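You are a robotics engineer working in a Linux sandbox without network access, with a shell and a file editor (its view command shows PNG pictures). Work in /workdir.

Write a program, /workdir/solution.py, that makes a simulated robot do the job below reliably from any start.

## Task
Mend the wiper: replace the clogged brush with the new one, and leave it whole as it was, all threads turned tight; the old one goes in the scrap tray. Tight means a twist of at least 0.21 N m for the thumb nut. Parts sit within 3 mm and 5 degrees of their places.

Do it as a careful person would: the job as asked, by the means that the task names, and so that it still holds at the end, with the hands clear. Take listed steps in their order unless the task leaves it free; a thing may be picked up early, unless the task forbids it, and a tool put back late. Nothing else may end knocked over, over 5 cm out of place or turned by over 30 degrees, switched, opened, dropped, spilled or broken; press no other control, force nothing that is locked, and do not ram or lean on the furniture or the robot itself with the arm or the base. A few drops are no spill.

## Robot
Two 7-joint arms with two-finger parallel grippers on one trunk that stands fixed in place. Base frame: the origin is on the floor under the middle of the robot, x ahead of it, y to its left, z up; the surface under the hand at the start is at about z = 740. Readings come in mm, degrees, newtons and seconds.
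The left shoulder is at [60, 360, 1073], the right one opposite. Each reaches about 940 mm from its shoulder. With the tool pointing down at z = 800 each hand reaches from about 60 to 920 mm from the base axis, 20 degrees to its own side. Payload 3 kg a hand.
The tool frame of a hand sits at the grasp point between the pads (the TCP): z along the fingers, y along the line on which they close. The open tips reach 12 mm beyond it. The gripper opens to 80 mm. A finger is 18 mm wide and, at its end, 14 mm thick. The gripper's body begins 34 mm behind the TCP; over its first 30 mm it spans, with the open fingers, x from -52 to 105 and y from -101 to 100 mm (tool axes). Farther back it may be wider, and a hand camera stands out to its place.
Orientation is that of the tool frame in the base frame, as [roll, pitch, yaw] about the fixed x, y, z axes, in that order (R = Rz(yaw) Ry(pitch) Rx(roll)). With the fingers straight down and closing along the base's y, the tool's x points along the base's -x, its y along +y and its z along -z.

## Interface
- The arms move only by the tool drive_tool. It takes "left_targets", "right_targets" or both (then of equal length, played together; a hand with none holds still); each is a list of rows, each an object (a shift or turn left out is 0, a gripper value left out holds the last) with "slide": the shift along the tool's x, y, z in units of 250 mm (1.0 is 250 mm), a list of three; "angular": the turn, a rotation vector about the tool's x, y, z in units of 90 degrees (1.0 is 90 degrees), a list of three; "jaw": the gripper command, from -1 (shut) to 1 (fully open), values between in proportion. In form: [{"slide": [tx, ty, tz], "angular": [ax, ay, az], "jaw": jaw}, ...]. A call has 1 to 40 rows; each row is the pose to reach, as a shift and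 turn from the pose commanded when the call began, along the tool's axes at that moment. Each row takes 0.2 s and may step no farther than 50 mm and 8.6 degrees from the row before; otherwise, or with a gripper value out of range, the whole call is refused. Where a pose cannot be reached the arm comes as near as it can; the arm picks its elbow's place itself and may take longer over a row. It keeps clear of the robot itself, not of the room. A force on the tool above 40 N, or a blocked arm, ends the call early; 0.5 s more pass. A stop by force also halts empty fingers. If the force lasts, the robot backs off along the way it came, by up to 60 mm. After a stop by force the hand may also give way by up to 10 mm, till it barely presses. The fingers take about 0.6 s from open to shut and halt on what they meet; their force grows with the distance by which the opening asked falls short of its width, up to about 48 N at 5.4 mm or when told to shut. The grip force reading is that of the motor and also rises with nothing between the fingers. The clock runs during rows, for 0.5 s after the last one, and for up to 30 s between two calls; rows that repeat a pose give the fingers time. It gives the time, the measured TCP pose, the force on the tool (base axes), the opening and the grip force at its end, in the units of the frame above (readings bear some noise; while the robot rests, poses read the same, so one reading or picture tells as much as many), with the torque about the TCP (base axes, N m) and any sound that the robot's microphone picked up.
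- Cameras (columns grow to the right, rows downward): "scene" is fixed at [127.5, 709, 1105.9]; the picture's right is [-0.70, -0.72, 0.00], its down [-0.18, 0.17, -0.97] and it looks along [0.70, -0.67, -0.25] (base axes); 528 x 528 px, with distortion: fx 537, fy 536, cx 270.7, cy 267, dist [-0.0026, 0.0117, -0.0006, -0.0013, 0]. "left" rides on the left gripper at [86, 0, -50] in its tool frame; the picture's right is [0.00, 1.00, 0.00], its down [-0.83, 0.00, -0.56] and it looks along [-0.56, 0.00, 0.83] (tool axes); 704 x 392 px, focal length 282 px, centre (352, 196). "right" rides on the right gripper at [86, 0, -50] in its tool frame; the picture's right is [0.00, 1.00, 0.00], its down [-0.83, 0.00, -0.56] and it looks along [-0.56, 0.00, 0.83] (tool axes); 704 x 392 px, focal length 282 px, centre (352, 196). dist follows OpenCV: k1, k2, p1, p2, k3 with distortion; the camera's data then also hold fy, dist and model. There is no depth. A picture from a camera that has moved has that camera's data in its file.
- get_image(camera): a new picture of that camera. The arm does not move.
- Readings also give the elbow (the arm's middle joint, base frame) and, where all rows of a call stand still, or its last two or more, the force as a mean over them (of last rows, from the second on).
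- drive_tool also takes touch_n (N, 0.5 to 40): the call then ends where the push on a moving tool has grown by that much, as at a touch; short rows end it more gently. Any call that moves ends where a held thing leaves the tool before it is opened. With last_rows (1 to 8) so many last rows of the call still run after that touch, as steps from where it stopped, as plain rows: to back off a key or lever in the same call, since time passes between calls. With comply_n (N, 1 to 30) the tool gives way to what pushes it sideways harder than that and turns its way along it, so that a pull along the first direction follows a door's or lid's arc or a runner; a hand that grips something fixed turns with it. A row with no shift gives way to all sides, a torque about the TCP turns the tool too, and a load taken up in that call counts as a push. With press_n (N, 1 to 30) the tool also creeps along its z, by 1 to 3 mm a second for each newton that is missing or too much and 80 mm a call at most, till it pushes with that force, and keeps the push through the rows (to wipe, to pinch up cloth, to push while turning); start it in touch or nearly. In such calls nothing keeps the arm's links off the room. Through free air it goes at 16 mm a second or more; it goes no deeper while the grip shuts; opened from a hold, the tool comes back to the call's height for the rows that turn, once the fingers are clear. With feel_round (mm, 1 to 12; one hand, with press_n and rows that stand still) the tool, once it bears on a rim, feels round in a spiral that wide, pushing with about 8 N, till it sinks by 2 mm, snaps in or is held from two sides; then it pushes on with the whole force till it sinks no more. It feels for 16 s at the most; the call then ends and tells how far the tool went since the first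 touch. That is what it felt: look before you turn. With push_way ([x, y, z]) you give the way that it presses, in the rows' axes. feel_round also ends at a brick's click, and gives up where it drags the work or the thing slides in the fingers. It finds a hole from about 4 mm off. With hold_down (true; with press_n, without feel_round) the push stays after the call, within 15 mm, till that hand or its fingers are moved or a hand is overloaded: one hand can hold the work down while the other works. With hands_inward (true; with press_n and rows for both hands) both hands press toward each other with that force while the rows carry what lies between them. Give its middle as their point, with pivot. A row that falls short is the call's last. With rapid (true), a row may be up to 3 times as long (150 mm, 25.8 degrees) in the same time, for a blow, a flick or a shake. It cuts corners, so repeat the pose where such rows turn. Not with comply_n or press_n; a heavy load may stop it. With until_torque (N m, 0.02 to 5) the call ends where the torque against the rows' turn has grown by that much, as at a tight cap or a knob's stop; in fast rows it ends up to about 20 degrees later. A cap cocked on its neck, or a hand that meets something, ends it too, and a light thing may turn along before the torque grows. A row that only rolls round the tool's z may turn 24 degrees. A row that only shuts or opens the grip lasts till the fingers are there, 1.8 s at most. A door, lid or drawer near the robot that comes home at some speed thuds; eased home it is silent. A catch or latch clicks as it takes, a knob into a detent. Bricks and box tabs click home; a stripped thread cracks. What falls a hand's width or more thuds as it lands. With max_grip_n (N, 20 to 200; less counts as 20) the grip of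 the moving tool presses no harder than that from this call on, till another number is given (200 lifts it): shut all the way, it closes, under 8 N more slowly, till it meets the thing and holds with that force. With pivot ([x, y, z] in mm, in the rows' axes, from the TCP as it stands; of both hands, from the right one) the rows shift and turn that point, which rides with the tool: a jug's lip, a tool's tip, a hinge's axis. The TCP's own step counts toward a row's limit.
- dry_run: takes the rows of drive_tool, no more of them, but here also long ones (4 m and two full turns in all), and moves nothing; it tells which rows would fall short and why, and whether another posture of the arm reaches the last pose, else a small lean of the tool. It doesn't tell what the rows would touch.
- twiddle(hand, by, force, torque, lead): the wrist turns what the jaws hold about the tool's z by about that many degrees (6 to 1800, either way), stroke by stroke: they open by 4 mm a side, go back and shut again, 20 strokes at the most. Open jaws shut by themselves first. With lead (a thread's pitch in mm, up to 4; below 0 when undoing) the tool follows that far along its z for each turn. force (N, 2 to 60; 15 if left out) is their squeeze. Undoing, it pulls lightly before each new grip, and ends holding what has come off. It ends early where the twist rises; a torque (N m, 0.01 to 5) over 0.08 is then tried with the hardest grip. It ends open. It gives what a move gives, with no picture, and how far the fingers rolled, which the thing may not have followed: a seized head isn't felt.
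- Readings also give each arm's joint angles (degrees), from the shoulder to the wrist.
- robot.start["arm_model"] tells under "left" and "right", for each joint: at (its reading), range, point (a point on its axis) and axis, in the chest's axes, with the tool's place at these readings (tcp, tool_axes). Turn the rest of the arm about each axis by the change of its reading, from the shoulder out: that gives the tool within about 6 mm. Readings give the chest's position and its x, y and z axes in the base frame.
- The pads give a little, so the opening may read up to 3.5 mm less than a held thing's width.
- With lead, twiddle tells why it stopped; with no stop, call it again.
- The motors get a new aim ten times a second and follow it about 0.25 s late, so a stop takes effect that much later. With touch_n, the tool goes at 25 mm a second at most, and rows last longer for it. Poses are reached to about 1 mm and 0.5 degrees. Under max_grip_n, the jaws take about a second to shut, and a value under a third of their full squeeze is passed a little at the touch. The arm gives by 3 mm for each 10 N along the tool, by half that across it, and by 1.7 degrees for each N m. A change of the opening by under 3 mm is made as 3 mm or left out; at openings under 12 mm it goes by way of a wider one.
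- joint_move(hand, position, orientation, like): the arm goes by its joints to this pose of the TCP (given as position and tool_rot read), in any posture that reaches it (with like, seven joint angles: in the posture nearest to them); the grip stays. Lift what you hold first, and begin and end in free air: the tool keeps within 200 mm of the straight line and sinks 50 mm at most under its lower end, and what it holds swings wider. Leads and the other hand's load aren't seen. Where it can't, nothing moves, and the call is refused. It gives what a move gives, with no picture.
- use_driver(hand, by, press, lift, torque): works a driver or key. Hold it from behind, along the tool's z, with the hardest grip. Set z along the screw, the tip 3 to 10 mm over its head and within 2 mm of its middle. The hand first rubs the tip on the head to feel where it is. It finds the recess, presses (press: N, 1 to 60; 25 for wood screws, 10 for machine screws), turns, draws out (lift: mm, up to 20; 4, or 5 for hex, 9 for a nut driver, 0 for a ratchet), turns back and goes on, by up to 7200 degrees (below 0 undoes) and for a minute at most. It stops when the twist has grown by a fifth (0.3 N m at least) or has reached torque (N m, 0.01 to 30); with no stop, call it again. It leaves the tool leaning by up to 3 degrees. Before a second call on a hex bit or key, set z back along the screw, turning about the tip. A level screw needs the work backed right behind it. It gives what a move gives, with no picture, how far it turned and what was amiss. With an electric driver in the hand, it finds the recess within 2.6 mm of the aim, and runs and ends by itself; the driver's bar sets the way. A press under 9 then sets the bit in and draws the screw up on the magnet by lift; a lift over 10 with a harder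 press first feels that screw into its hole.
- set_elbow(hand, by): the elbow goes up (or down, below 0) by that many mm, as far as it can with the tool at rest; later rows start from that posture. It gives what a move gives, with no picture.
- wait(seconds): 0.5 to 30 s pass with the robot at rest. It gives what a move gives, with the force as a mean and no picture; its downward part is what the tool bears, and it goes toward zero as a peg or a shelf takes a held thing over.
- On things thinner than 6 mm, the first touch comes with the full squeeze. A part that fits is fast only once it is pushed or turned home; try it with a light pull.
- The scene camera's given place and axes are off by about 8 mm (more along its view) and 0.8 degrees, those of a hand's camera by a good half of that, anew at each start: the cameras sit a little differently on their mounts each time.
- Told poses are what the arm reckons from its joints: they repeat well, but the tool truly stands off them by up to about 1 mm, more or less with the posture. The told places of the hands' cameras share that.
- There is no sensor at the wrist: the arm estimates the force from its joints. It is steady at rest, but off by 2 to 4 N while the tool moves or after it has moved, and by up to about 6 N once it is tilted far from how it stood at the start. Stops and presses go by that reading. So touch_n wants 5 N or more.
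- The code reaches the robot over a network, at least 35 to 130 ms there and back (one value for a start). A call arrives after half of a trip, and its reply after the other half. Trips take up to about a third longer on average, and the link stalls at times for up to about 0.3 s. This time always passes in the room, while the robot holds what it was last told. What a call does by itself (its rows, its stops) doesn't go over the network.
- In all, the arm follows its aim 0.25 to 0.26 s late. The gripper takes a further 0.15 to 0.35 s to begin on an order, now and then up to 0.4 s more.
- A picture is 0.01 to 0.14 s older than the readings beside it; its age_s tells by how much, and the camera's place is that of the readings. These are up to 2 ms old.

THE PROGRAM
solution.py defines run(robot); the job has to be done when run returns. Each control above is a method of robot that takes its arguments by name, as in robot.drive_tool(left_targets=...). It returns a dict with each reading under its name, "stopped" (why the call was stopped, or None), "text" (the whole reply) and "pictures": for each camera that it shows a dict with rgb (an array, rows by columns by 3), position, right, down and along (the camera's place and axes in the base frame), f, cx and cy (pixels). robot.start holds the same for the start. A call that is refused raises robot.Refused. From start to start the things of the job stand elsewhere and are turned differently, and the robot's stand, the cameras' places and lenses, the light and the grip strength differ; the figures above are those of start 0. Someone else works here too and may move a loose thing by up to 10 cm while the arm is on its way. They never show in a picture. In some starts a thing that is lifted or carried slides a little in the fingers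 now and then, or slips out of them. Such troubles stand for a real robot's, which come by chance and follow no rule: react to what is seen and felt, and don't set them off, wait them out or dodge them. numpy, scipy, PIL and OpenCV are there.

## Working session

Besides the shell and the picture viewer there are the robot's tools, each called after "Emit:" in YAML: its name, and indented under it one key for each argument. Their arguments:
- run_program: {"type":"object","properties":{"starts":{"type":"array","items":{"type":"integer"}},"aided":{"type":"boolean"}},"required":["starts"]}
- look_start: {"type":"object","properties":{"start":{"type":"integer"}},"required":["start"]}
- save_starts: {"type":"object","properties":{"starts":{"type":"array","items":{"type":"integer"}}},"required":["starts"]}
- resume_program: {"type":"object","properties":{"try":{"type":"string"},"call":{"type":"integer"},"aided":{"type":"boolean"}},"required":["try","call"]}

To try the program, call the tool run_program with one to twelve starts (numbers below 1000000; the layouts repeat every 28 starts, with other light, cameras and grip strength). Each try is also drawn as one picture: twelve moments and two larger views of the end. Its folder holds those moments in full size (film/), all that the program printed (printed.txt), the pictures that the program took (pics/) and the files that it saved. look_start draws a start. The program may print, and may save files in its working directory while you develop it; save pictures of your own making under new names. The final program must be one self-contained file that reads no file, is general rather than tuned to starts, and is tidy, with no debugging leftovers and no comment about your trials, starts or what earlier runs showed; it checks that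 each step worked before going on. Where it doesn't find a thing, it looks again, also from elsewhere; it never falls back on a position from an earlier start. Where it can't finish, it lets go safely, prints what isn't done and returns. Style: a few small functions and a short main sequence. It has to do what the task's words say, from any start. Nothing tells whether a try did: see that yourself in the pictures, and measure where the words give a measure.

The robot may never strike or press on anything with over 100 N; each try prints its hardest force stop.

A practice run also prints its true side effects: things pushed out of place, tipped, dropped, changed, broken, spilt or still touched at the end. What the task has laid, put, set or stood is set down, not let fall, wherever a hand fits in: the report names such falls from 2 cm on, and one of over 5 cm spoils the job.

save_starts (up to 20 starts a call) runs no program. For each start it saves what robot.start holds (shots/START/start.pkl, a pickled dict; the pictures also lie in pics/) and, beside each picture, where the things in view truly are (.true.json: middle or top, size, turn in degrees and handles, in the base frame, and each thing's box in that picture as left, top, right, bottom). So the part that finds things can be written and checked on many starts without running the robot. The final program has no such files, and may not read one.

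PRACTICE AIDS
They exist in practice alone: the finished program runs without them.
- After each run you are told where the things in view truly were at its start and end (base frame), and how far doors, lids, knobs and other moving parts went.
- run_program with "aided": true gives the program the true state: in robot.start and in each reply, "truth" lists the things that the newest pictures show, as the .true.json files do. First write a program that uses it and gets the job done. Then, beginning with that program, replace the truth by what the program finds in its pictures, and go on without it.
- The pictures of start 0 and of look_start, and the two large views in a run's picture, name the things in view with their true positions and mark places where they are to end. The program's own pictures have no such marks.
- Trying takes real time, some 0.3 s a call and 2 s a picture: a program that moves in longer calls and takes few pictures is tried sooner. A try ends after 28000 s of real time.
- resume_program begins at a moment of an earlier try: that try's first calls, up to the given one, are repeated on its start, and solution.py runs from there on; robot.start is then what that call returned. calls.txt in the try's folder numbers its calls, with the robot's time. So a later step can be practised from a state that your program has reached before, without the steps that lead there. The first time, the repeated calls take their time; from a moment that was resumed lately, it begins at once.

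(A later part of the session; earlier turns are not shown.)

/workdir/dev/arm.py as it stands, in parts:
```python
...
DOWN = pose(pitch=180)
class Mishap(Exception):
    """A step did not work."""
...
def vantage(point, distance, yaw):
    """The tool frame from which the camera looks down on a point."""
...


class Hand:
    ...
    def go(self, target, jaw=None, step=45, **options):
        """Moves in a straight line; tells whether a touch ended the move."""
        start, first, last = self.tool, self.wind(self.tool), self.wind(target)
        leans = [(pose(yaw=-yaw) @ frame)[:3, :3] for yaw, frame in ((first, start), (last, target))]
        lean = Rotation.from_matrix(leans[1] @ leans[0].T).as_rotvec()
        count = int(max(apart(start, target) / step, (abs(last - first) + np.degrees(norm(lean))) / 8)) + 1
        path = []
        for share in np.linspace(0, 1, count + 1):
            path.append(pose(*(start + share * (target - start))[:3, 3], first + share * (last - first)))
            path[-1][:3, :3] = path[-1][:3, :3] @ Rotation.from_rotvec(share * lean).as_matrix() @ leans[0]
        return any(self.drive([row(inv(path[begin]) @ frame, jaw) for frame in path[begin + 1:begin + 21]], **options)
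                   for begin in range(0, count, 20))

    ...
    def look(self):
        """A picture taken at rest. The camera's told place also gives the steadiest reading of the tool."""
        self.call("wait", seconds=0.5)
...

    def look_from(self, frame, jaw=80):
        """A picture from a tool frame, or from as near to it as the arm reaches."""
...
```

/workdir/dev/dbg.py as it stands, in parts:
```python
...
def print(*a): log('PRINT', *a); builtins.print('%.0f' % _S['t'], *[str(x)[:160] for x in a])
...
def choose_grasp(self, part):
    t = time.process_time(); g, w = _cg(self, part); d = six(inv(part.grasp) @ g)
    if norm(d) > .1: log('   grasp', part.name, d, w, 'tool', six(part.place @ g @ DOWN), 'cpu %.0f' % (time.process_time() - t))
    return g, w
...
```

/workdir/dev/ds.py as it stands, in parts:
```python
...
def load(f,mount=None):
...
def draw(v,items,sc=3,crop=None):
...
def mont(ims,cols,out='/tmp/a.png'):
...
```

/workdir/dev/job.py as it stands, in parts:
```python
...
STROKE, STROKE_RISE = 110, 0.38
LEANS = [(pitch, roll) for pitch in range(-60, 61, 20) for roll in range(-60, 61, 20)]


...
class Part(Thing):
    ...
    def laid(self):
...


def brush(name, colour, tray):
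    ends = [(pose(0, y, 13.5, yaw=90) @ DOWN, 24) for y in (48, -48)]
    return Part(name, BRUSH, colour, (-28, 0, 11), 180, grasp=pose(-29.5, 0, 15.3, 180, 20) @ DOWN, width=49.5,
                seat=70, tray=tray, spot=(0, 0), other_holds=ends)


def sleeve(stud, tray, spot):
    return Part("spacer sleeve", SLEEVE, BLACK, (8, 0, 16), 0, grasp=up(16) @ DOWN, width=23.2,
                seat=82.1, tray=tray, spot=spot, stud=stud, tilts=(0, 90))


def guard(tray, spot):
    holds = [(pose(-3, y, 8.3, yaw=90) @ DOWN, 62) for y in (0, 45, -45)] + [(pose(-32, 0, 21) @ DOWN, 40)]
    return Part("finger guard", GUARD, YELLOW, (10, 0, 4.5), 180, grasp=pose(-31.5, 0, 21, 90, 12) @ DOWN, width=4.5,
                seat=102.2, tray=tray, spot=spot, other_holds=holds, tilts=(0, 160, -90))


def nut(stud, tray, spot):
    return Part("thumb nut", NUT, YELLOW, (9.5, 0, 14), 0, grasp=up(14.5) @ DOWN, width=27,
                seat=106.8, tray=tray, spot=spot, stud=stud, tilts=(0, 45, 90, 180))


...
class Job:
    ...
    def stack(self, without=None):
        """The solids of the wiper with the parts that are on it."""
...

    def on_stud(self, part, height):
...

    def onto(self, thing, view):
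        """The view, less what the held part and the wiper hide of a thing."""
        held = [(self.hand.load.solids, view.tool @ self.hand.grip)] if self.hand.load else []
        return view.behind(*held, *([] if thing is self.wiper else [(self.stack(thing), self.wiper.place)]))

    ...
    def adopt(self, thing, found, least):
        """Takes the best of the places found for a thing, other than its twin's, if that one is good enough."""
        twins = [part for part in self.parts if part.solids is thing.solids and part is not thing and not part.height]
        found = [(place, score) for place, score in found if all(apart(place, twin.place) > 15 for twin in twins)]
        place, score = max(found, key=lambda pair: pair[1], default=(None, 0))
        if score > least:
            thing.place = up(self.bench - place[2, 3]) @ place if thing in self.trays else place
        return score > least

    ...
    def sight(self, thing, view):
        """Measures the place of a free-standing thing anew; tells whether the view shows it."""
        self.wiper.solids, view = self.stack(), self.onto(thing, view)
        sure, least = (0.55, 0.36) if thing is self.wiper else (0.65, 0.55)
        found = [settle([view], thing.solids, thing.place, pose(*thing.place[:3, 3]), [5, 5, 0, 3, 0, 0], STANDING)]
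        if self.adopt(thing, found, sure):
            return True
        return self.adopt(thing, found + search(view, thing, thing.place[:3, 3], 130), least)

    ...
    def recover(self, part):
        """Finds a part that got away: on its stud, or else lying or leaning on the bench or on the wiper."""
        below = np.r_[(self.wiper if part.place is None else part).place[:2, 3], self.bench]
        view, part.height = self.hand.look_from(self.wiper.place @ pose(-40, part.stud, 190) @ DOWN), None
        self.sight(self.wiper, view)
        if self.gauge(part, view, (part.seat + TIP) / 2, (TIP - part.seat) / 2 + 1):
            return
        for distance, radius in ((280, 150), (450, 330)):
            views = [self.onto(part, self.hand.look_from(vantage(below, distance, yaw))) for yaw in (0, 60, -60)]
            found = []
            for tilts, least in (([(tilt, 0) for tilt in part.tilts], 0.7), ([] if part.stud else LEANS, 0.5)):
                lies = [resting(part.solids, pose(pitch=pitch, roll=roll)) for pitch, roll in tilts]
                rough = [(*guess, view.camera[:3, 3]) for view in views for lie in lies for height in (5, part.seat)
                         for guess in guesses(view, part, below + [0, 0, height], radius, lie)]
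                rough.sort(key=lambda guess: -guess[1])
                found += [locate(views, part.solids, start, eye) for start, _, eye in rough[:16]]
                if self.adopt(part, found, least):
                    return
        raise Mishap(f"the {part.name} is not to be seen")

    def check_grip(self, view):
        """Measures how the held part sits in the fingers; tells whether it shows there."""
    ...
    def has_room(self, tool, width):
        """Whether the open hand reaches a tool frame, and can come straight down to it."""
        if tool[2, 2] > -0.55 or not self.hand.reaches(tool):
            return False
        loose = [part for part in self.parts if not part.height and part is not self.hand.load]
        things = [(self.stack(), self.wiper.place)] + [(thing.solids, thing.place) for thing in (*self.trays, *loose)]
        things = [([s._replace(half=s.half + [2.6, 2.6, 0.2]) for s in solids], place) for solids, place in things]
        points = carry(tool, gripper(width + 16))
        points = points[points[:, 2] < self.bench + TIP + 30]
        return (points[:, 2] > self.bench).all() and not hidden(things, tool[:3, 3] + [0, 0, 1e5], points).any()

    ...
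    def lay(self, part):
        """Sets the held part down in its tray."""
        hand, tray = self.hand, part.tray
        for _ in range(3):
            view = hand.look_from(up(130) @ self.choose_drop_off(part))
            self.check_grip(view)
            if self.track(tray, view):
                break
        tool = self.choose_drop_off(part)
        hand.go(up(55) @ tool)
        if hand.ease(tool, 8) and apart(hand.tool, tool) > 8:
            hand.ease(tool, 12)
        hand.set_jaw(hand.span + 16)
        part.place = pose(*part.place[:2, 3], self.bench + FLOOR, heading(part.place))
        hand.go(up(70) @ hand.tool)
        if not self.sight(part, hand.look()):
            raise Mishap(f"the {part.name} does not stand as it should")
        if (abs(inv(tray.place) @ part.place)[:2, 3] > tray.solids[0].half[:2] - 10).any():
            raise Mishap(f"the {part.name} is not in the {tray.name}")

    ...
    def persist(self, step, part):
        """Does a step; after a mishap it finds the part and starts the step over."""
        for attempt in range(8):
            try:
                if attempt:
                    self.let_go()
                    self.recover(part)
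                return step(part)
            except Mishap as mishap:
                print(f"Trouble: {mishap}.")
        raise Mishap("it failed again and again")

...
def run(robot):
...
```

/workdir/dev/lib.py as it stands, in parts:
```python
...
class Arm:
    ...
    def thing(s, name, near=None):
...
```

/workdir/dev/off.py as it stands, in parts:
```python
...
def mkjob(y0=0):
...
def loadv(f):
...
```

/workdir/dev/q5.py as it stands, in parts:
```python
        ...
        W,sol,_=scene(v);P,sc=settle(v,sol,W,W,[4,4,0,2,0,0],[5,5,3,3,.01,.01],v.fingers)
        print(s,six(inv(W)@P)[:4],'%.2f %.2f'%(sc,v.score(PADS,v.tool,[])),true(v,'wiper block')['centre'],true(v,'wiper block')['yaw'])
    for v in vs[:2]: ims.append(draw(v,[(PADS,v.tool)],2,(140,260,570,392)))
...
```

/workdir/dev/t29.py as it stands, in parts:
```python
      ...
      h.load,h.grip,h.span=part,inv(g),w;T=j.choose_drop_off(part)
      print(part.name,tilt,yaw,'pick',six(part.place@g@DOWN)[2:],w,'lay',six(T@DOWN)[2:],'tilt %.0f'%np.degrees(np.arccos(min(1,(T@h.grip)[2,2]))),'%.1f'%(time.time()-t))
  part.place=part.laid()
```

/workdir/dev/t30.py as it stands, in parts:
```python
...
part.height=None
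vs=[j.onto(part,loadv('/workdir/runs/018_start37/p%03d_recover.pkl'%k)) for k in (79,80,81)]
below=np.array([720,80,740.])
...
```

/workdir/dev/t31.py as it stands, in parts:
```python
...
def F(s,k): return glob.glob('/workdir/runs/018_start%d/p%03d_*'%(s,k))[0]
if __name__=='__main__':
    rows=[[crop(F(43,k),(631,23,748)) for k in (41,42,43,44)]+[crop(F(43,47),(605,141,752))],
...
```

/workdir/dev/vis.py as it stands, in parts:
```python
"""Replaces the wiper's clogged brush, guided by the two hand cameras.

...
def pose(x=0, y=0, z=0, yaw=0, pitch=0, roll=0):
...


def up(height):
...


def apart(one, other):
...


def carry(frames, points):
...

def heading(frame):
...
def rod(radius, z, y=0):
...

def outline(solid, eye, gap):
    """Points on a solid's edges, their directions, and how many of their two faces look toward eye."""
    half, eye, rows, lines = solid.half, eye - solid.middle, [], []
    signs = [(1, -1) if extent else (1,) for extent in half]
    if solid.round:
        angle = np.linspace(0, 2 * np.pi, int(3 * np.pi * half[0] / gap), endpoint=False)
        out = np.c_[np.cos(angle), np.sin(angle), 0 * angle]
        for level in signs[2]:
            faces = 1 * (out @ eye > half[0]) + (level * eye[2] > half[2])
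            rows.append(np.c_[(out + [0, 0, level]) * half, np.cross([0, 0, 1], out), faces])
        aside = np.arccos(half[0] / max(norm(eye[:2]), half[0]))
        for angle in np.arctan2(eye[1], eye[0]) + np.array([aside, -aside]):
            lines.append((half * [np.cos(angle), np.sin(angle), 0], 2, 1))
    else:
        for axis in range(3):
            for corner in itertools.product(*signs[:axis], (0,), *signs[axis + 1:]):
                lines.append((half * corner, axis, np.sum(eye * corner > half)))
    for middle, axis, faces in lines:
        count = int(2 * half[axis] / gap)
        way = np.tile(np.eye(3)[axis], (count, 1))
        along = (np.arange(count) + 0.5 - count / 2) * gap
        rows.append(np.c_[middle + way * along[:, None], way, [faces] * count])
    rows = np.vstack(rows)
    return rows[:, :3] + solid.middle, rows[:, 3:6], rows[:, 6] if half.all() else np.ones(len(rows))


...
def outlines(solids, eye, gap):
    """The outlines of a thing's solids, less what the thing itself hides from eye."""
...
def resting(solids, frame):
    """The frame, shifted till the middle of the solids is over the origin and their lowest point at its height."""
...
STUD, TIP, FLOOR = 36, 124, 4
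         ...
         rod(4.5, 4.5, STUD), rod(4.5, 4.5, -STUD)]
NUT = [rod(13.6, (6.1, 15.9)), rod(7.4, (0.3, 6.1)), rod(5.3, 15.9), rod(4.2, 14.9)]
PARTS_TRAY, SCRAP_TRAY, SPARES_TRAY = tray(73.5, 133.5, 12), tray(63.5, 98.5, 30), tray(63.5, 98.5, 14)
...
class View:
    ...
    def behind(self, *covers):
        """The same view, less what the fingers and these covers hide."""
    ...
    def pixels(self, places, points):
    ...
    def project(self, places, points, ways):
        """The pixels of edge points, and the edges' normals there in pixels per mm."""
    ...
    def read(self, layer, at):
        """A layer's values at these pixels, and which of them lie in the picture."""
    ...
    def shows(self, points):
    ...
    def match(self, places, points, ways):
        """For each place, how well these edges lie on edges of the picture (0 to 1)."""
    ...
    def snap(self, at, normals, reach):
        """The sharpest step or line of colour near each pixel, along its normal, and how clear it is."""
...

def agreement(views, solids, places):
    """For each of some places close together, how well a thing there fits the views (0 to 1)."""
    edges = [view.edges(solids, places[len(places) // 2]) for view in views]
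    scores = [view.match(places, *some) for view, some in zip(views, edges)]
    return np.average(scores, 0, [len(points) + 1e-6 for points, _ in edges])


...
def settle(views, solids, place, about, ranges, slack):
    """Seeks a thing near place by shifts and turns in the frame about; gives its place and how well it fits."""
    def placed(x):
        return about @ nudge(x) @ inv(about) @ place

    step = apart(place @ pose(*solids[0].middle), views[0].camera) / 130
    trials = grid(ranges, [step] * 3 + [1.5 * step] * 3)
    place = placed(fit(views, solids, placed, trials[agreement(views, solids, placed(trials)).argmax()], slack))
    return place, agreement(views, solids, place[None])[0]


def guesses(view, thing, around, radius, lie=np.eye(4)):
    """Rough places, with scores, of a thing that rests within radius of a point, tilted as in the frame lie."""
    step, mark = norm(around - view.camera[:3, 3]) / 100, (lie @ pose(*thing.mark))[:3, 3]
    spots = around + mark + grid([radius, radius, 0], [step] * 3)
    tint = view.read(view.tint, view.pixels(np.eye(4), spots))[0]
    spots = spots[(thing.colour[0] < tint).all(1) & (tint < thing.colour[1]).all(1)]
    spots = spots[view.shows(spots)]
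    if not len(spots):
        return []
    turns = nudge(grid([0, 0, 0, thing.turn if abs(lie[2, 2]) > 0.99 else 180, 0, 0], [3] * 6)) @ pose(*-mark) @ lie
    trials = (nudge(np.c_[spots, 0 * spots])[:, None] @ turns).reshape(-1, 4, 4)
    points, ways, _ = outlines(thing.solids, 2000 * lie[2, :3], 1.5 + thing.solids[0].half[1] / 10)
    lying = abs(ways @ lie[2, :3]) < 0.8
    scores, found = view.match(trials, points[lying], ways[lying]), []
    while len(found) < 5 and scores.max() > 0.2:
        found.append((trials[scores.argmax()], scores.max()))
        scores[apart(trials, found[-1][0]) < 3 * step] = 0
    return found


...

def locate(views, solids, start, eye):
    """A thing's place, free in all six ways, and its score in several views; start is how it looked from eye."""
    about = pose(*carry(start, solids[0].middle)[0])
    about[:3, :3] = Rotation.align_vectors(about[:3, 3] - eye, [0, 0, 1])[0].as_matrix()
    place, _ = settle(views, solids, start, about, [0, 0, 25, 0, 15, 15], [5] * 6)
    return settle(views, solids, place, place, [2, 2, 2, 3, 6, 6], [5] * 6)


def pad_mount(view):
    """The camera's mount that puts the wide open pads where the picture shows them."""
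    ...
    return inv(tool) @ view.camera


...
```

View /tmp/a.png

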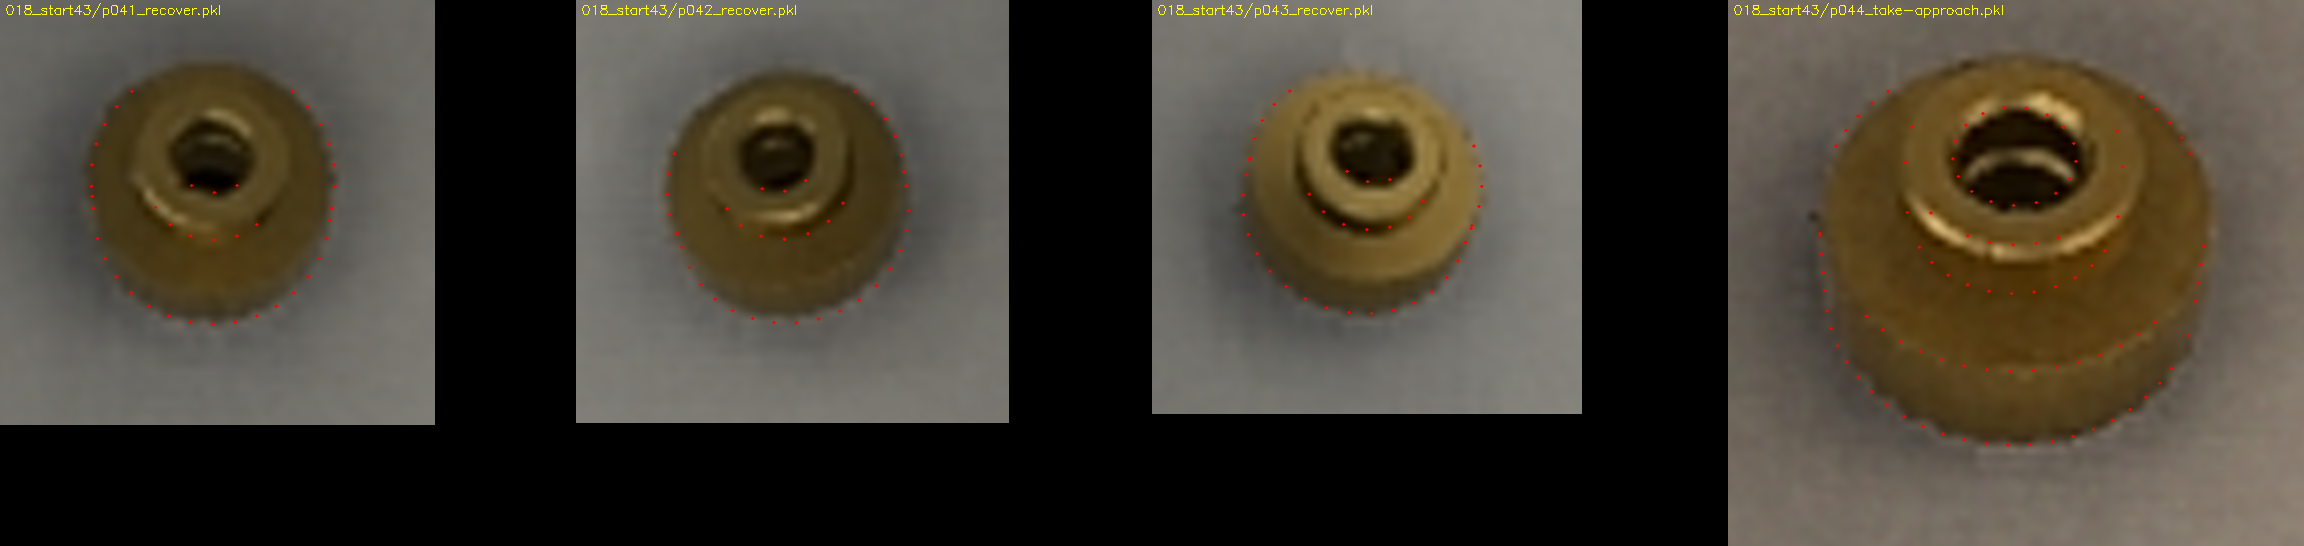

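```bash
cd /workdir/dev; cp vis.py vis_017.py; cp arm.py arm_017.py; cp job.py job_017.py; python - <<'E'
import re
def sub(f,a,b):
    s=open(f).read(); assert s.count(a)==1,(f,a,s.count(a)); open(f,'w').write(s.replace(a,b))
sub('vis.py','found.append((trials[scores.argmax()], scores.max()))','found.append((trials[scores.argmax()].copy(), scores.max()))')
sub('vis.py','rod(5.3, 15.9), rod(4.2, 14.9)]','rod(5.3, 15.9), rod(4.2, 14.9), rod(4.6, 0.3)]')
sub('vis.py','''def outline(solid, eye, gap):''','''def middle(solids, place):
    """The place of the middle of a thing's main solid."""
    return place @ pose(*solids[0].middle)


def outline(solid, eye, gap):''')
sub('vis.py','''    step = apart(place @ pose(*solids[0].middle), views[0].camera) / 130''','''    step = max(apart(middle(solids, place), views[0].camera), 60) / 130''')
sub('vis.py','''    about = pose(*carry(start, solids[0].middle)[0])''','''    about = middle(solids, start)''')
sub('arm.py','''        """Moves in a straight line; tells whether a touch ended the move."""
        start,''','''        """Moves in a straight line, more slowly with a load; tells whether a touch ended the move."""
        step = min(step, 25) if self.load else step
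        start,''')
sub('job.py','''LEANS = [(pitch, roll) for pitch in range(-60, 61, 20) for roll in range(-60, 61, 20)]
''','''LEANS = [(pitch, roll) for pitch in (-35, 0, 35) for roll in (-35, 0, 35) if pitch or roll]
''')
sub('job.py','''seat=70, tray=tray, spot=(0, 0), other_holds=ends)''','''seat=70, tray=tray, spot=(0, 0), other_holds=ends, tilts=(0, 90))''')
sub('job.py','''    holds = [(pose(-3, y, 8.3, yaw=90) @ DOWN, 62) for y in (0, 45, -45)] + [(pose(-32, 0, 21) @ DOWN, 40)]
''','')
sub('job.py','''spot=spot, other_holds=holds, tilts=(0, 160, -90))''','''spot=spot)''')
sub('job.py','''    def onto(self, thing, view):''','''    def obstacles(self, without):
        """The solids and places of all that stands on the bench, but for one part."""
        loose = [part for part in self.parts if not part.height and part is not without]
        return [(self.stack(), self.wiper.place)] + [(thing.solids, thing.place) for thing in (*self.trays, *loose)]

    def play(self, part, place):
        """How far a part at this place would float over, or sink into, what is under it."""
        point, tops = middle(part.solids, place)[:3, 3], [self.bench]
        for solids, frame in self.obstacles(part):
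            tops += [frame[2, 3] + solid.middle[2] + solid.half[2] for solid in solids
                     if (abs(carry(inv(frame), point)[0] - solid.middle) < solid.half)[:2].all()]
        lowest = (place - resting(part.solids, place))[2, 3]
        return abs(lowest - np.array(tops)).min()

    def onto(self, thing, view):''')
sub('job.py','''        twins = [part for part in self.parts if part.solids is thing.solids and part is not thing and not part.height]
        found = [(place, score) for place, score in found if all(apart(place, twin.place) > 15 for twin in twins)]
''','''        twins = [middle(part.solids, part.place) for part in self.parts
                 if part.solids is thing.solids and part is not thing and not part.height]
        found = [pair for pair in found if all(apart(middle(thing.solids, pair[0]), twin) > 15 for twin in twins)]
''')
a=open('job.py').read()
i=a.index('            found = []\n            for tilts, least');j=a.index('        raise Mishap(f"the {part.name} is not to be seen")\n\n    def check_grip')
a=a[:i]+'''            found = []
            for tilts, least in (([(tilt, 0) for tilt in part.tilts], 0.68), ([] if part.stud else LEANS, 0.5)):
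                for pitch, roll in tilts:
                    found += hunt(views, part, (below + [0, 0, 5], below + [0, 0, part.seat]), radius, pitch, roll)
                if self.adopt(part, [(at, score - min(self.play(part, at), 6) / 50) for at, score in found], least):
                    return
'''+a[j:]
open('job.py','w').write(a)
sub('job.py','''        loose = [part for part in self.parts if not part.height and part is not self.hand.load]
        things = [(self.stack(), self.wiper.place)] + [(thing.solids, thing.place) for thing in (*self.trays, *loose)]
        things = [([s._replace(half=s.half + [2.6, 2.6, 0.2]) for s in solids], place) for solids, place in things]
''','''        things = [([solid._replace(half=solid.half + [2.6, 2.6, 0.2]) for solid in solids], place)
                  for solids, place in self.obstacles(self.hand.load)]
''')
sub('job.py','''        part.place = pose(*part.place[:2, 3], self.bench + FLOOR, heading(part.place))
        hand.go(up(70) @ hand.tool)
        if not self.sight(part, hand.look()):
''','''        upright = part.place[2, 2] > 0.9
        part.place = pose(*part.place[:2, 3], self.bench + FLOOR, heading(part.place))
        hand.go(up(70) @ hand.tool)
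        if not (upright and self.sight(part, hand.look())):
''')
sub('job.py','for attempt in range(8):','for attempt in range(12):')
a=open('vis.py').read()
i=a.index('def locate(');j=a.index('def pad_mount')
a=a[:i]+'''def hunt(views, thing, arounds, radius, pitch, roll):
    """Places, free in all six ways, and scores of a thing that lies near some points, tilted about like this."""
    lie, found = resting(thing.solids, pose(pitch=pitch, roll=roll)), []
    rough = [(*guess, view) for view in views for point in arounds for guess in guesses(view, thing, point, radius, lie)]
    for start, _, view in sorted(rough, key=lambda guess: -guess[1])[:10]:
        ray = middle(thing.solids, start)
        ray[:3, :3] = Rotation.align_vectors((ray - view.camera)[:3, 3], [0, 0, 1])[0].as_matrix()
        place, _ = settle(views, thing.solids, start, ray, [0, 0, 25, 0, 15, 15], [5] * 6)
        found.append(settle(views, thing.solids, place, place, [2, 2, 2, 3, 6, 6], [5] * 6))
    return found


'''+a[j:]
open('vis.py','w').write(a)
E
cat > t33.py <<'E'
# replays recover's search on saved views
from off import *
import resource,re
def truepose(t):
    return pose(*t['centre'],t['yaw']+90)
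def replay(run,k,name,below,on=(),radius=150):
    fs=[glob.glob('/workdir/runs/%s/p%03d_*'%(run,i))[0] for i in (k-2,k-1,k)]
    vs=[loadv(f) for f in fs];T=[t for v in vs for t in v.truth]
    y0={'29':50,'37':0,'41':0,'43':-50}[run[-2:]];j=mkjob(y0);j.bench=739.6
    for t in j.trays: t.place=up(-.4)@t.place
    for p in j.parts[1:]:
        p.height=p.seat if p.name in on else None;p.place=p.laid()
    part=dict(n0=j.nuts[0],n1=j.nuts[1],s0=j.sleeves[0],s1=j.sleeves[1],old=j.old,new=j.new,g=j.guard)[name];part.height=None
    if name=='n0': j.nuts[1].height=106.8
    if name=='s0': j.sleeves[1].height=82.1
    vs=[j.onto(part,v) for v in vs];below=np.r_[below,j.bench];t=time.time();out=[]
    for tilt in part.tilts:
        f=hunt(vs,part,(below+[0,0,5],below+[0,0,part.seat]),radius,tilt,0)
        out+=[(sc-min(j.play(part,P),6)/50,sc,tilt,P) for P,sc in f]
    out.sort(key=lambda o:-o[0]);seen=[]
    print(run,k,name,'cpu %.0f'%(time.time()-t),'MB %.0f'%(resource.getrusage(0).ru_maxrss/1e3),'true',sorted({tuple(t['centre']) for t in T if t['name']==part.name.replace('new ','')}))
    for s,sc,tilt,P in out:
        if any(apart(P,Q)<4 and P[:3,2]@Q[:3,2]>.9 for Q in seen): continue
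        seen.append(P);print('    %.2f %.2f'%(s,sc),tilt,middle(part.solids,P)[:3,3],'tilt %.0f'%np.degrees(np.arccos(P[2,2])))
        if len(seen)>3: break
if __name__=='__main__':
    A=('clogged brush','spacer sleeve','finger guard')
    replay('018_start43',27,'n0',(702,62),A);replay('018_start43',43,'n1',(675,28),A)
    replay('018_start37',49,'n1',(613,182),A);replay('018_start29',48,'n1',(607,242),A);replay('018_start41',27,'n0',(635,225),A)
    replay('018_start41',81,'s0',(696,225),A[:1]);replay('018_start43',99,'new',(772,58))
E
export OMP_NUM_THREADS=1 OPENBLAS_NUM_THREADS=1; timeout 570 python t33.py
```

```text
018_start43 27 n0 cpu 12 MB 175 true [(704.0, 56.0, 748.0), (745.0, -86.0, 855.0)]
    0.67 0.70 45 [703.73  55.88 749.4 ] tilt 7
    0.53 0.61 180 [703.66  55.81 749.82] tilt 175
    0.51 0.51 180 [744.83 -86.33 847.68] tilt 177
    0.46 0.58 45 [763.24 -66.16 848.02] tilt 45
018_start43 43 n1 cpu 12 MB 175 true [(631.0, 23.0, 748.0), (639.0, 176.0, 752.0)]
    0.77 0.78 180 [630.68  23.78 744.7 ] tilt 179
    0.69 0.71 0 [638.66 177.59 753.63] tilt 0
    0.65 0.77 0 [630.69  23.81 744.49] tilt 2
    0.63 0.65 45 [639.46 178.53 751.14] tilt 22
018_start37 49 n1 cpu 9 MB 175 true [(601.0, 61.0, 752.0), (636.0, 226.0, 752.0)]
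    0.72 0.72 0 [635.69 225.41 754.78] tilt 1
    0.62 0.65 45 [636.   225.53 753.93] tilt 25
    0.60 0.61 180 [635.71 225.59 755.22] tilt 179
    0.58 0.61 180 [600.37  59.29 746.01] tilt 168
018_start29 48 n1 cpu 8 MB 175 true [(608.0, 246.0, 752.0), (637.0, 276.0, 752.0)]
    0.74 0.75 0 [607.33 246.8  754.06] tilt 2
    0.74 0.75 0 [636.6  276.85 754.06] tilt 1
    0.68 0.69 45 [637.03 276.91 753.29] tilt 25
    0.64 0.65 180 [636.64 276.92 754.44] tilt 178
018_start41 27 n0 cpu 9 MB 175 true [(634.0, 224.0, 752.0), (744.0, -36.0, 855.0)]
    0.76 0.77 45 [634.08 224.01 753.79] tilt 1
    0.61 0.61 180 [635.62 220.97 747.55] tilt 167
    0.59 0.69 180 [634.06 224.07 753.96] tilt 179
    0.37 0.42 90 [637.79 218.04 751.54] tilt 66
018_start41 81 s0 cpu 7 MB 178 true [(662.0, 240.0, 756.0), (749.0, -37.0, 832.0)]
    0.63 0.65 90 [661.74 239.92 754.6 ] tilt 89
    0.59 0.60 90 [661.47 240.91 756.64] tilt 88
    0.57 0.57 0 [661.76 239.75 754.5 ] tilt 7
    0.49 0.52 90 [659.73 240.33 757.53] tilt 86
018_start43 99 new cpu 8 MB 179 true [(786.0, 100.0, 760.0)]
    0.68 0.75 0 [800.79  99.56 756.73] tilt 9
    0.48 0.48 0 [800.96 105.94 755.58] tilt 10
    0.26 0.38 0 [703.56 142.76 823.2 ] tilt 6
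    0.22 0.34 90 [952.73  81.14 735.19] tilt 98
```

```bash
cd /workdir/dev; export OMP_NUM_THREADS=1 OPENBLAS_NUM_THREADS=1; cat > t34.py <<'E'
from t31 import *
import ds
j=mkjob(0);part=j.nuts[1]
vs=[loadv(F(37,k)).behind() for k in (47,48,49)]
best=[]
for tilt in (45,70,90,120):
    lie=resting(NUT,pose(pitch=tilt))
    print(tilt,[[round(g[1],2) for g in guesses(v,part,np.array([601,61,742.]),30,lie)] for v in vs])
    f=sorted(hunt(vs,part,[np.array([601,61,742.])],30,tilt,0),key=lambda f:-f[1]);best+=f
    for P,s in f[:3]: print('   ',middle(NUT,P)[:3,3],P[:3,2],'%.2f'%s,[round(agreement([v],NUT,P[None])[0],2) for v in vs])
P=max(best,key=lambda f:f[1])[0]
vs.append(loadv(F(37,77)));vs.append(loadv(F(37,80)))
ds.mont([ds.draw(v,[(NUT,P)],7) for v in vs],5)
E
python t34.py
```

```text
45 [[np.float64(0.63), np.float64(0.53), np.float64(0.45), np.float64(0.37), np.float64(0.3)], [np.float64(0.72), np.float64(0.64), np.float64(0.56), np.float64(0.47), np.float64(0.46)], [np.float64(0.48), np.float64(0.37), np.float64(0.3), np.float64(0.23), np.float64(0.2)]]
    [599.03  58.78 753.38] [-0.55 -0.5   0.67] 0.61 [np.float64(0.56), np.float64(0.75), np.float64(0.32)]
    [599.05  58.78 753.42] [-0.53 -0.51  0.68] 0.61 [np.float64(0.56), np.float64(0.75), np.float64(0.32)]
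    [599.03  58.76 753.35] [-0.54 -0.5   0.67] 0.61 [np.float64(0.54), np.float64(0.76), np.float64(0.27)]
70 [[np.float64(0.56), np.float64(0.49), np.float64(0.46), np.float64(0.39), np.float64(0.38)], [np.float64(0.48), np.float64(0.44), np.float64(0.38), np.float64(0.32), np.float64(0.32)], [np.float64(0.47), np.float64(0.35), np.float64(0.34), np.float64(0.22), np.float64(0.21)]]
    [599.01  58.83 753.59] [-0.55 -0.51  0.67] 0.62 [np.float64(0.54), np.float64(0.74), np.float64(0.41)]
    [599.03  58.8  753.44] [-0.54 -0.51  0.67] 0.62 [np.float64(0.55), np.float64(0.74), np.float64(0.37)]
    [600.49  58.93 749.71] [-0.61 -0.09  0.78] 0.58 [np.float64(0.58), np.float64(0.73), np.float64(0.34)]
90 [[np.float64(0.37), np.float64(0.35), np.float64(0.31), np.float64(0.3), np.float64(0.27)], [np.float64(0.41), np.float64(0.36), np.float64(0.35), np.float64(0.31), np.float64(0.3)], [np.float64(0.36), np.float64(0.36), np.float64(0.35), np.float64(0.27), np.float64(0.23)]]
    [598.98  58.81 753.64] [-0.53 -0.52  0.67] 0.62 [np.float64(0.57), np.float64(0.76), np.float64(0.32)]
    [599.01  58.83 753.52] [-0.54 -0.52  0.66] 0.61 [np.float64(0.52), np.float64(0.75), np.float64(0.33)]
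    [601.4   58.78 744.09] [-0.69 -0.36  0.62] 0.47 [np.float64(0.4), np.float64(0.72), np.float64(0.16)]
120 [[np.float64(0.5), np.float64(0.45), np.float64(0.3), np.float64(0.26), np.float64(0.25)], [np.float64(0.43), np.float64(0.4), np.float64(0.38), np.float64(0.38), np.float64(0.28)], [np.float64(0.41), np.float64(0.38), np.float64(0.31), np.float64(0.3), np.float64(0.21)]]
    [600.63  58.63 747.62] [ 0.17 -0.35 -0.92] 0.62 [np.float64(0.58), np.float64(0.68), np.float64(0.45)]
    [600.41  58.81 748.82] [ 0.43 -0.3  -0.85] 0.61 [np.float64(0.69), np.float64(0.62), np.float64(0.4)]
    [599.67  58.91 751.43] [ 0.51 -0.31 -0.8 ] 0.57 [np.float64(0.68), np.float64(0.57), np.float64(0.28)]
```

View /tmp/a.png

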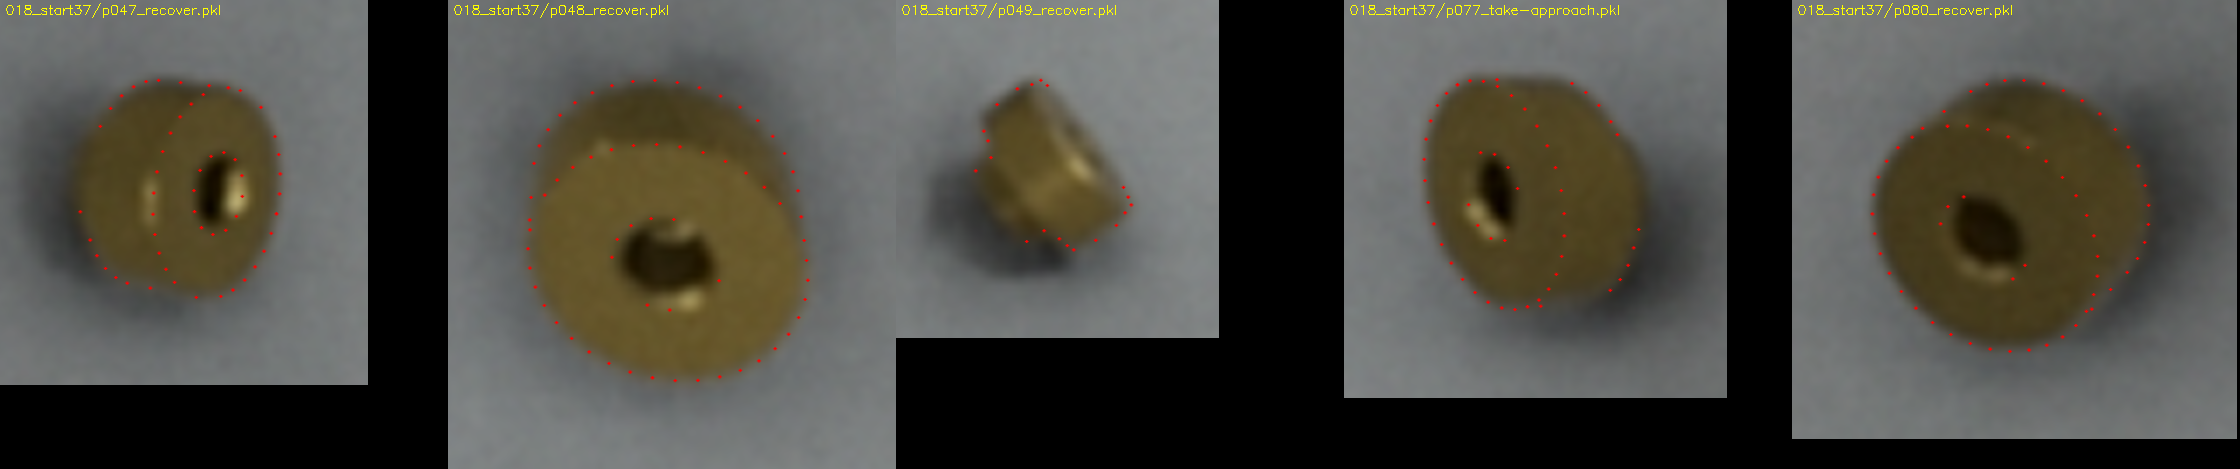

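```bash
cd /workdir/dev; export OMP_NUM_THREADS=1 OPENBLAS_NUM_THREADS=1; cat > t35.py <<'E'
from off import *
import t33,os
def cands(run,k,name,below,on):
    key='/tmp/c_%s_%d.pkl'%(run,k)
    fs=[glob.glob('/workdir/runs/%s/p%03d_*'%(run,i))[0] for i in (k-2,k-1,k)]
    vs=[loadv(f) for f in fs]
    y0={'29':50,'37':0,'41':0,'43':-50}[run[-2:]];j=mkjob(y0);j.bench=739.6
    for t in j.trays: t.place=up(-.4)@t.place
    for p in j.parts[1:]:
        p.height=p.seat if p.name in on else None;p.place=p.laid()
    part=dict(n0=j.nuts[0],n1=j.nuts[1],s0=j.sleeves[0],new=j.new)[name];part.height=None
    if name=='n0': j.nuts[1].height=106.8
    if name=='s0': j.sleeves[1].height=82.1
    vs=[j.onto(part,v) for v in vs];below=np.r_[below,j.bench]
    if not os.path.exists(key): pickle.dump([f for tilt in part.tilts for f in hunt(vs,part,(below+[0,0,5],below+[0,0,part.seat]),150,tilt,0)],open(key,'wb'))
    return j,part,vs,pickle.load(open(key,'rb'))
def contour(vs,solids,P):
    out=[];n=[]
    for v in vs:
        p,w,f=outlines(solids,(inv(P)@v.camera)[:3,3],1.5);k=(f==1)&v.shows(carry(P,p))
        out.append(v.match(P[None],p[k],w[k])[0]);n.append(k.sum()+1e-6)
    return np.average(out,0,n)
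def snapsc(vs,solids,P):
    out=[]
    for v in vs:
        p,w,f=outlines(solids,(inv(P)@v.camera)[:3,3],1.5);k=(f==1)&v.shows(carry(P,p))
        at,n=v.project(P,p[k],w[k]);fo,c=v.snap(at,n/abs(n),2);out+=list(c*np.exp(-(abs(fo-at)/1.)**2))
    return np.mean(out) if out else 0
A=('clogged brush','spacer sleeve','finger guard')
CASES=[('018_start43',27,'n0',(702,62),A),('018_start43',43,'n1',(675,28),A),('018_start37',49,'n1',(613,182),A),('018_start29',48,'n1',(607,242),A),('018_start41',27,'n0',(635,225),A),('018_start41',81,'s0',(696,225),A[:1]),('018_start43',99,'new',(772,58),())]
if __name__=='__main__':
  for c in CASES:
    j,part,vs,f=cands(*c);print(c[:3]);seen=[]
    out=sorted([(contour(vs,part.solids,P)-min(j.play(part,P),6)/50,snapsc(vs,part.solids,P),s,j.play(part,P),P) for P,s in f],key=lambda o:-o[0])
    for a,b,s,pl,P in out:
        if any(apart(P,Q)<4 and P[:3,2]@Q[:3,2]>.9 for Q in seen): continue
        seen.append(P);print('    %.2f snap %.2f old %.2f play %.1f'%(a,b,s,pl),middle(part.solids,P)[:3,3].round(),'tilt %.0f'%np.degrees(np.arccos(P[2,2])))
        if len(seen)>3+2*(c[1]==49): break
E
python t35.py
```

```text
('018_start43', 27, 'n0')
    0.71 snap 0.70 old 0.68 play 0.8 [704.  56. 750.] tilt 2
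    0.51 snap 0.42 old 0.61 play 4.2 [704.  56. 750.] tilt 175
    0.41 snap 0.39 old 0.44 play 4.1 [704.  56. 749.] tilt 128
    0.40 snap 0.57 old 0.55 play 12.8 [764. -47. 847.] tilt 45
('018_start43', 43, 'n1')
    0.80 snap 0.74 old 0.77 play 0.1 [631.  24. 745.] tilt 179
    0.74 snap 0.64 old 0.69 play 0.8 [639. 178. 754.] tilt 0
    0.69 snap 0.69 old 0.73 play 6.9 [631.  24. 745.] tilt 11
    0.69 snap 0.55 old 0.65 play 1.2 [639. 179. 751.] tilt 22
('018_start37', 49, 'n1')
    0.73 snap 0.51 old 0.72 play 0.0 [636. 225. 755.] tilt 1
    0.67 snap 0.44 old 0.65 play 1.5 [636. 226. 754.] tilt 25
    0.60 snap 0.34 old 0.61 play 0.3 [636. 226. 755.] tilt 179
    0.57 snap 0.36 old 0.46 play 0.9 [636. 226. 755.] tilt 56
    0.53 snap 0.42 old 0.58 play 0.4 [600.  59. 752.] tilt 17
    0.52 snap 0.24 old 0.60 play 1.3 [638. 223. 748.] tilt 169
('018_start29', 48, 'n1')
    0.77 snap 0.61 old 0.75 play 0.4 [607. 247. 754.] tilt 1
    0.76 snap 0.62 old 0.74 play 0.3 [637. 277. 754.] tilt 1
    0.72 snap 0.50 old 0.69 play 0.9 [637. 277. 753.] tilt 25
    0.61 snap 0.38 old 0.65 play 0.6 [637. 277. 754.] tilt 178
('018_start41', 27, 'n0')
    0.79 snap 0.67 old 0.77 play 0.6 [634. 224. 754.] tilt 1
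    0.61 snap 0.30 old 0.61 play 0.2 [636. 221. 748.] tilt 167
    0.54 snap 0.41 old 0.67 play 5.0 [634. 224. 754.] tilt 178
    0.47 snap 0.35 old 0.33 play 0.6 [635. 224. 753.] tilt 111
('018_start41', 81, 's0')
    0.74 snap 0.75 old 0.63 play 1.1 [662. 240. 755.] tilt 90
    0.69 snap 0.36 old 0.60 play 0.7 [661. 241. 757.] tilt 88
    0.56 snap 0.34 old 0.45 play 1.4 [661. 241. 755.] tilt 84
    0.40 snap 0.32 old 0.57 play 0.1 [662. 240. 755.] tilt 7
('018_start43', 99, 'new')
    0.69 snap 0.88 old 0.75 play 3.3 [801. 100. 757.] tilt 9
    0.41 snap 0.52 old 0.48 play 0.1 [801. 106. 756.] tilt 10
    0.37 snap 0.87 old 0.23 play 0.7 [751. -80. 755.] tilt 11
    0.19 snap 0.38 old 0.27 play 54.8 [702. 139. 821.] tilt 23
```

```bash
cd /workdir/dev; export OMP_NUM_THREADS=1 OPENBLAS_NUM_THREADS=1; cat > t36.py <<'E'
from t35 import *
j,part,vs,f=cands(*CASES[2]);lie=resting(NUT,pose(pitch=45))
for v in vs:
  for h in (5,106):
    print(h,[(tuple(middle(NUT,P)[:2,3].round().astype(int).tolist()),round(float(s),2)) for P,s in guesses(v,part,np.array([613,182,739.6+h]),150,lie)])
  print(v.camera[:3,3],v.pixels(np.eye(4),np.array([[600,59,753.]])),v.shows(np.array([[600,59,753.]])))
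for P,s in f[10:20]: print(middle(NUT,P)[:3,3].round(),P[:3,2],round(s,2))
E
python t36.py
```

```text
5 [((636, 226), 0.66), ((595, 64), 0.63), ((635, 224), 0.55), ((596, 62), 0.53), ((632, 228), 0.48)]
106 [((662, 28), 0.42), ((660, 33), 0.37), ((662, 35), 0.28), ((563, 201), 0.25), ((565, 207), 0.25)]
[474.28 179.71 980.22] [220.1+170.14j] [ True]
5 [((599, 59), 0.7), ((635, 225), 0.65), ((601, 58), 0.6), ((598, 59), 0.58), ((596, 60), 0.56)]
106 [((685, 45), 0.5), ((652, 33), 0.49), ((684, 37), 0.48), ((685, 51), 0.37), ((748, 55), 0.33)]
[545.07  59.64 978.84] [287.97+50.84j] [ True]
5 [((637, 225), 0.73), ((634, 225), 0.61), ((636, 227), 0.59), ((601, 68), 0.45), ((637, 232), 0.41)]
106 [((684, 81), 0.38), ((682, 69), 0.36), ((677, 74), 0.36), ((634, 32), 0.36), ((722, 90), 0.33)]
[542.48 302.23 978.95] [289.76+259.93j] [ True]
[636. 225. 755.] [0.   0.01 1.  ] 0.72
[601.  59. 750.] [-0.41 -0.12  0.9 ] 0.61
[636. 225. 754.] [-0.46 -0.05  0.88] 0.64
[636. 225. 754.] [-0.25 -0.05  0.97] 0.7
[599.  59. 753.] [-0.37  0.14  0.92] 0.57
[636. 225. 755.] [-0.1   0.12  0.99] 0.7
[599.  59. 753.] [-0.36  0.08  0.93] 0.57
[636. 226. 754.] [-0.43 -0.03  0.9 ] 0.65
[599.  59. 753.] [0.15 0.56 0.81] 0.52
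[601.  59. 745.] [-0.41 -0.21  0.89] 0.58
```

```bash
cd /workdir/dev; python - <<'E'
def sub(f,a,b):
    s=open(f).read(); assert s.count(a)==1,(f,a,s.count(a)); open(f,'w').write(s.replace(a,b))
a=open('vis.py').read()
i=a.index('def hunt(');j=a.index('def pad_mount')
a=a[:i]+'''def locate(views, solids, start, seen_in):
    """A thing's place, free in all six ways, and its score in several views; start is how it looked in one of them."""
    ray = middle(solids, start)
    ray[:3, :3] = Rotation.align_vectors((ray - seen_in.camera)[:3, 3], [0, 0, 1])[0].as_matrix()
    place, _ = settle(views, solids, start, ray, [0, 0, 25, 0, 15, 15], [5] * 6)
    place, score = settle(views, solids, place, middle(solids, place), [2, 2, 2, 3, 6, 6], [5] * 6)
    hits = np.concatenate([view.outline_hits(solids, place) for view in views])
    return place, (score + hits.sum() / (len(hits) + 30)) / 2


'''+a[j:]
open('vis.py','w').write(a)
sub('vis.py','''

def agreement(''','''
    def outline_hits(self, solids, place):
        """For each point that shows of a thing's outline, how closely an edge of the picture runs by it (0 to 1)."""
        points, ways, faces = outlines(solids, (inv(place) @ self.camera)[:3, 3], 1.5)
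        keep = (faces == 1) & self.shows(carry(place, points))
        at, normals = self.project(place, points[keep], ways[keep])
        found, clear = self.snap(at, normals / abs(normals), 2)
        return clear * np.exp(-abs(found - at) ** 2)


def agreement(''')
a=open('job.py').read()
i=a.index('        for distance, radius in ((280, 150), (450, 330)):');j=a.index('    def check_grip')
a=a[:i]+'''        lies = [pose(pitch=tilt) for tilt in part.tilts] + ([] if part.stud else LEANS)
        for distance, radius in ((280, 150), (450, 330)):
            views, starts = self.circle(part, below, distance), []
            areas = (below + [0, 0, FLOOR], radius), (self.on_stud(part, part.seat)[:3, 3], 100)
            for lie in lies:
                rough = [(score, place, view) for view in views for area in areas
                         for place, score in guesses(view, part, *area, resting(part.solids, lie))]
                starts += [guess[1:] for guess in sorted(rough, key=lambda guess: -guess[0])[:8]]
            if self.weigh(part, views, starts, 0.35):
                point = middle(part.solids, part.place)[:3, 3]
                views = self.circle(part, point, 240)
                turned = [pose(*point, yaw, tilt) @ pose(*-part.solids[0].middle)
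                          for yaw in range(0, 360, 30) for tilt in part.tilts]
                if self.weigh(part, views, [(place, views[0]) for place in (part.place, *turned)], 0.5):
                    return
        raise Mishap(f"the {part.name} is not to be seen")

    def circle(self, part, point, distance):
        """Views of a part near a point, from three sides."""
        return [self.onto(part, self.hand.look_from(vantage(point, distance, yaw))) for yaw in (0, 60, -60)]

    def weigh(self, part, views, starts, least):
        """Adopts the place, of those that the starts lead to, that fits the views best and rests on something."""
        found = [locate(views, part.solids, *start) for start in starts]
        return self.adopt(part, [(at, score - min(self.play(part, at), 6) / 50) for at, score in found], least)

'''+a[j:]
open('job.py','w').write(a)
sub('job.py','LEANS = [(pitch, roll) for','LEANS = [pose(pitch=pitch, roll=roll) for')
sub('job.py','''        if self.adopt(thing, found, sure):
            return True
''','''        if thing.place[2, 2] < 0.9:
            return self.adopt(thing, found, 0.45)
        if self.adopt(thing, found, sure):
            return True
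''')
E
cat > t33.py <<'E'
# replays recover on saved views (the same three views stand in for the close ones)
from off import *
import resource
def replay(run,k,name,below,on=(),twin=None):
    vs=[loadv(glob.glob('/workdir/runs/%s/p%03d_*'%(run,i))[0]) for i in (k-3,k-2,k-1,k)];T=[t for v in vs for t in v.truth]
    y0={'29':50,'37':0,'41':0,'43':-50}[run[-2:]];j=mkjob(y0);j.bench=739.6
    for t in j.trays: t.place=up(-.4)@t.place
    for p in j.parts[1:]:
        p.height=p.seat if p.name in on else None;p.place=p.laid()
    part=dict(n0=j.nuts[0],n1=j.nuts[1],s0=j.sleeves[0],s1=j.sleeves[1],old=j.old,new=j.new,g=j.guard)[name];part.height=None
    if name=='n0': j.nuts[1].height=106.8
    if name=='s0': j.sleeves[1].height=82.1
    if twin: j.nuts[0].place=pose(*twin,743.6)
    part.place=pose(*below,900);it=iter([vs[0]]+vs[1:]*4);j.hand.look_from=lambda *a: next(it);t=time.time()
    ad=j.adopt
    def adopt(thing,found,least):
        r=ad(thing,found,least)
        if thing is part:
            P=part.place;o=[s for Q,s in found if abs(Q[:3,2]@P[:3,2])<.9 and apart(middle(part.solids,Q),middle(part.solids,P))<15 or part.name=='thumb nut' and Q[:3,2]@P[:3,2]<-.9 and apart(Q,P)<30]
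            print('   ',r,'%.2f'%max([s for Q,s in found if Q is P],default=0),'rival %.2f'%max(o,default=0),middle(part.solids,P)[:3,3].round(),'tilt %.0f'%np.degrees(np.arccos(P[2,2])),'cpu %.0f'%(time.time()-t),'MB %.0f'%(resource.getrusage(0).ru_maxrss/1e3))
        return r
    j.adopt=adopt
    print(run,k,name,'true',sorted({tuple(t['centre']) for t in T if t['name']==part.name.replace('new ','')}))
    try: j.recover(part)
    except Mishap as m: print(m)
if __name__=='__main__':
    A=('clogged brush','spacer sleeve','finger guard')
    replay('018_start43',27,'n0',(702,62),A);replay('018_start43',43,'n1',(675,28),A,(639,176))
    replay('018_start37',49,'n1',(613,182),A,(636,226));replay('018_start29',48,'n1',(607,242),A,(637,276));replay('018_start41',27,'n0',(635,225),A)
    replay('018_start41',81,'s0',(696,225),A[:1]);replay('018_start43',99,'new',(772,58));replay('018_start37',81,'g',(720,80),A[:2])
E
export OMP_NUM_THREADS=1 OPENBLAS_NUM_THREADS=1; timeout 570 python t33.py
```

```text
018_start43 27 n0 true [(704.0, 56.0, 748.0), (745.0, -86.0, 855.0)]
    True 0.66 rival 0.42 [704.  56. 750.] tilt 1 cpu 12 MB 179
    True 0.65 rival 0.41 [704.  56. 750.] tilt 1 cpu 21 MB 179
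018_start43 43 n1 true [(631.0, 23.0, 748.0), (639.0, 176.0, 752.0)]
    True 0.74 rival 0.62 [631.  24. 745.] tilt 179 cpu 11 MB 222
    True 0.74 rival 0.62 [631.  24. 745.] tilt 179 cpu 20 MB 222
018_start37 49 n1 true [(601.0, 61.0, 752.0), (636.0, 226.0, 752.0)]
    True 0.48 rival 0.43 [599.  59. 753.] tilt 26 cpu 8 MB 242
    True 0.61 rival 0.48 [599.  59. 753.] tilt 48 cpu 17 MB 242
018_start29 48 n1 true [(608.0, 246.0, 752.0), (637.0, 276.0, 752.0)]
    True 0.65 rival 0.41 [607. 247. 754.] tilt 1 cpu 7 MB 280
    True 0.66 rival 0.41 [607. 247. 754.] tilt 2 cpu 17 MB 280
018_start41 27 n0 true [(634.0, 224.0, 752.0), (744.0, -36.0, 855.0)]
    True 0.69 rival 0.44 [634. 224. 754.] tilt 2 cpu 7 MB 320
    True 0.69 rival 0.43 [634. 224. 754.] tilt 2 cpu 17 MB 320
018_start41 81 s0 true [(662.0, 240.0, 756.0), (749.0, -37.0, 832.0)]
    True 0.66 rival 0.46 [662. 240. 755.] tilt 89 cpu 5 MB 320
    True 0.65 rival 0.44 [662. 240. 755.] tilt 90 cpu 8 MB 320
018_start43 99 new true [(786.0, 100.0, 760.0)]
    True 0.73 rival 0.44 [801. 100. 757.] tilt 9 cpu 35 MB 351
    True 0.73 rival 0.23 [801. 100. 757.] tilt 9 cpu 40 MB 351
018_start37 81 g true [(708.0, 21.0, 852.0)]
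    True 0.49 rival 0.15 [871.  46. 774.] tilt 43 cpu 61 MB 358
    False 0.00 rival -0.05 [871.  46. 774.] tilt 43 cpu 65 MB 358
    True 0.49 rival 0.00 [ 958. -215.  756.] tilt 21 cpu 127 MB 371
    False 0.00 rival 0.26 [ 958. -215.  756.] tilt 21 cpu 129 MB 371
the finger guard is not to be seen
```

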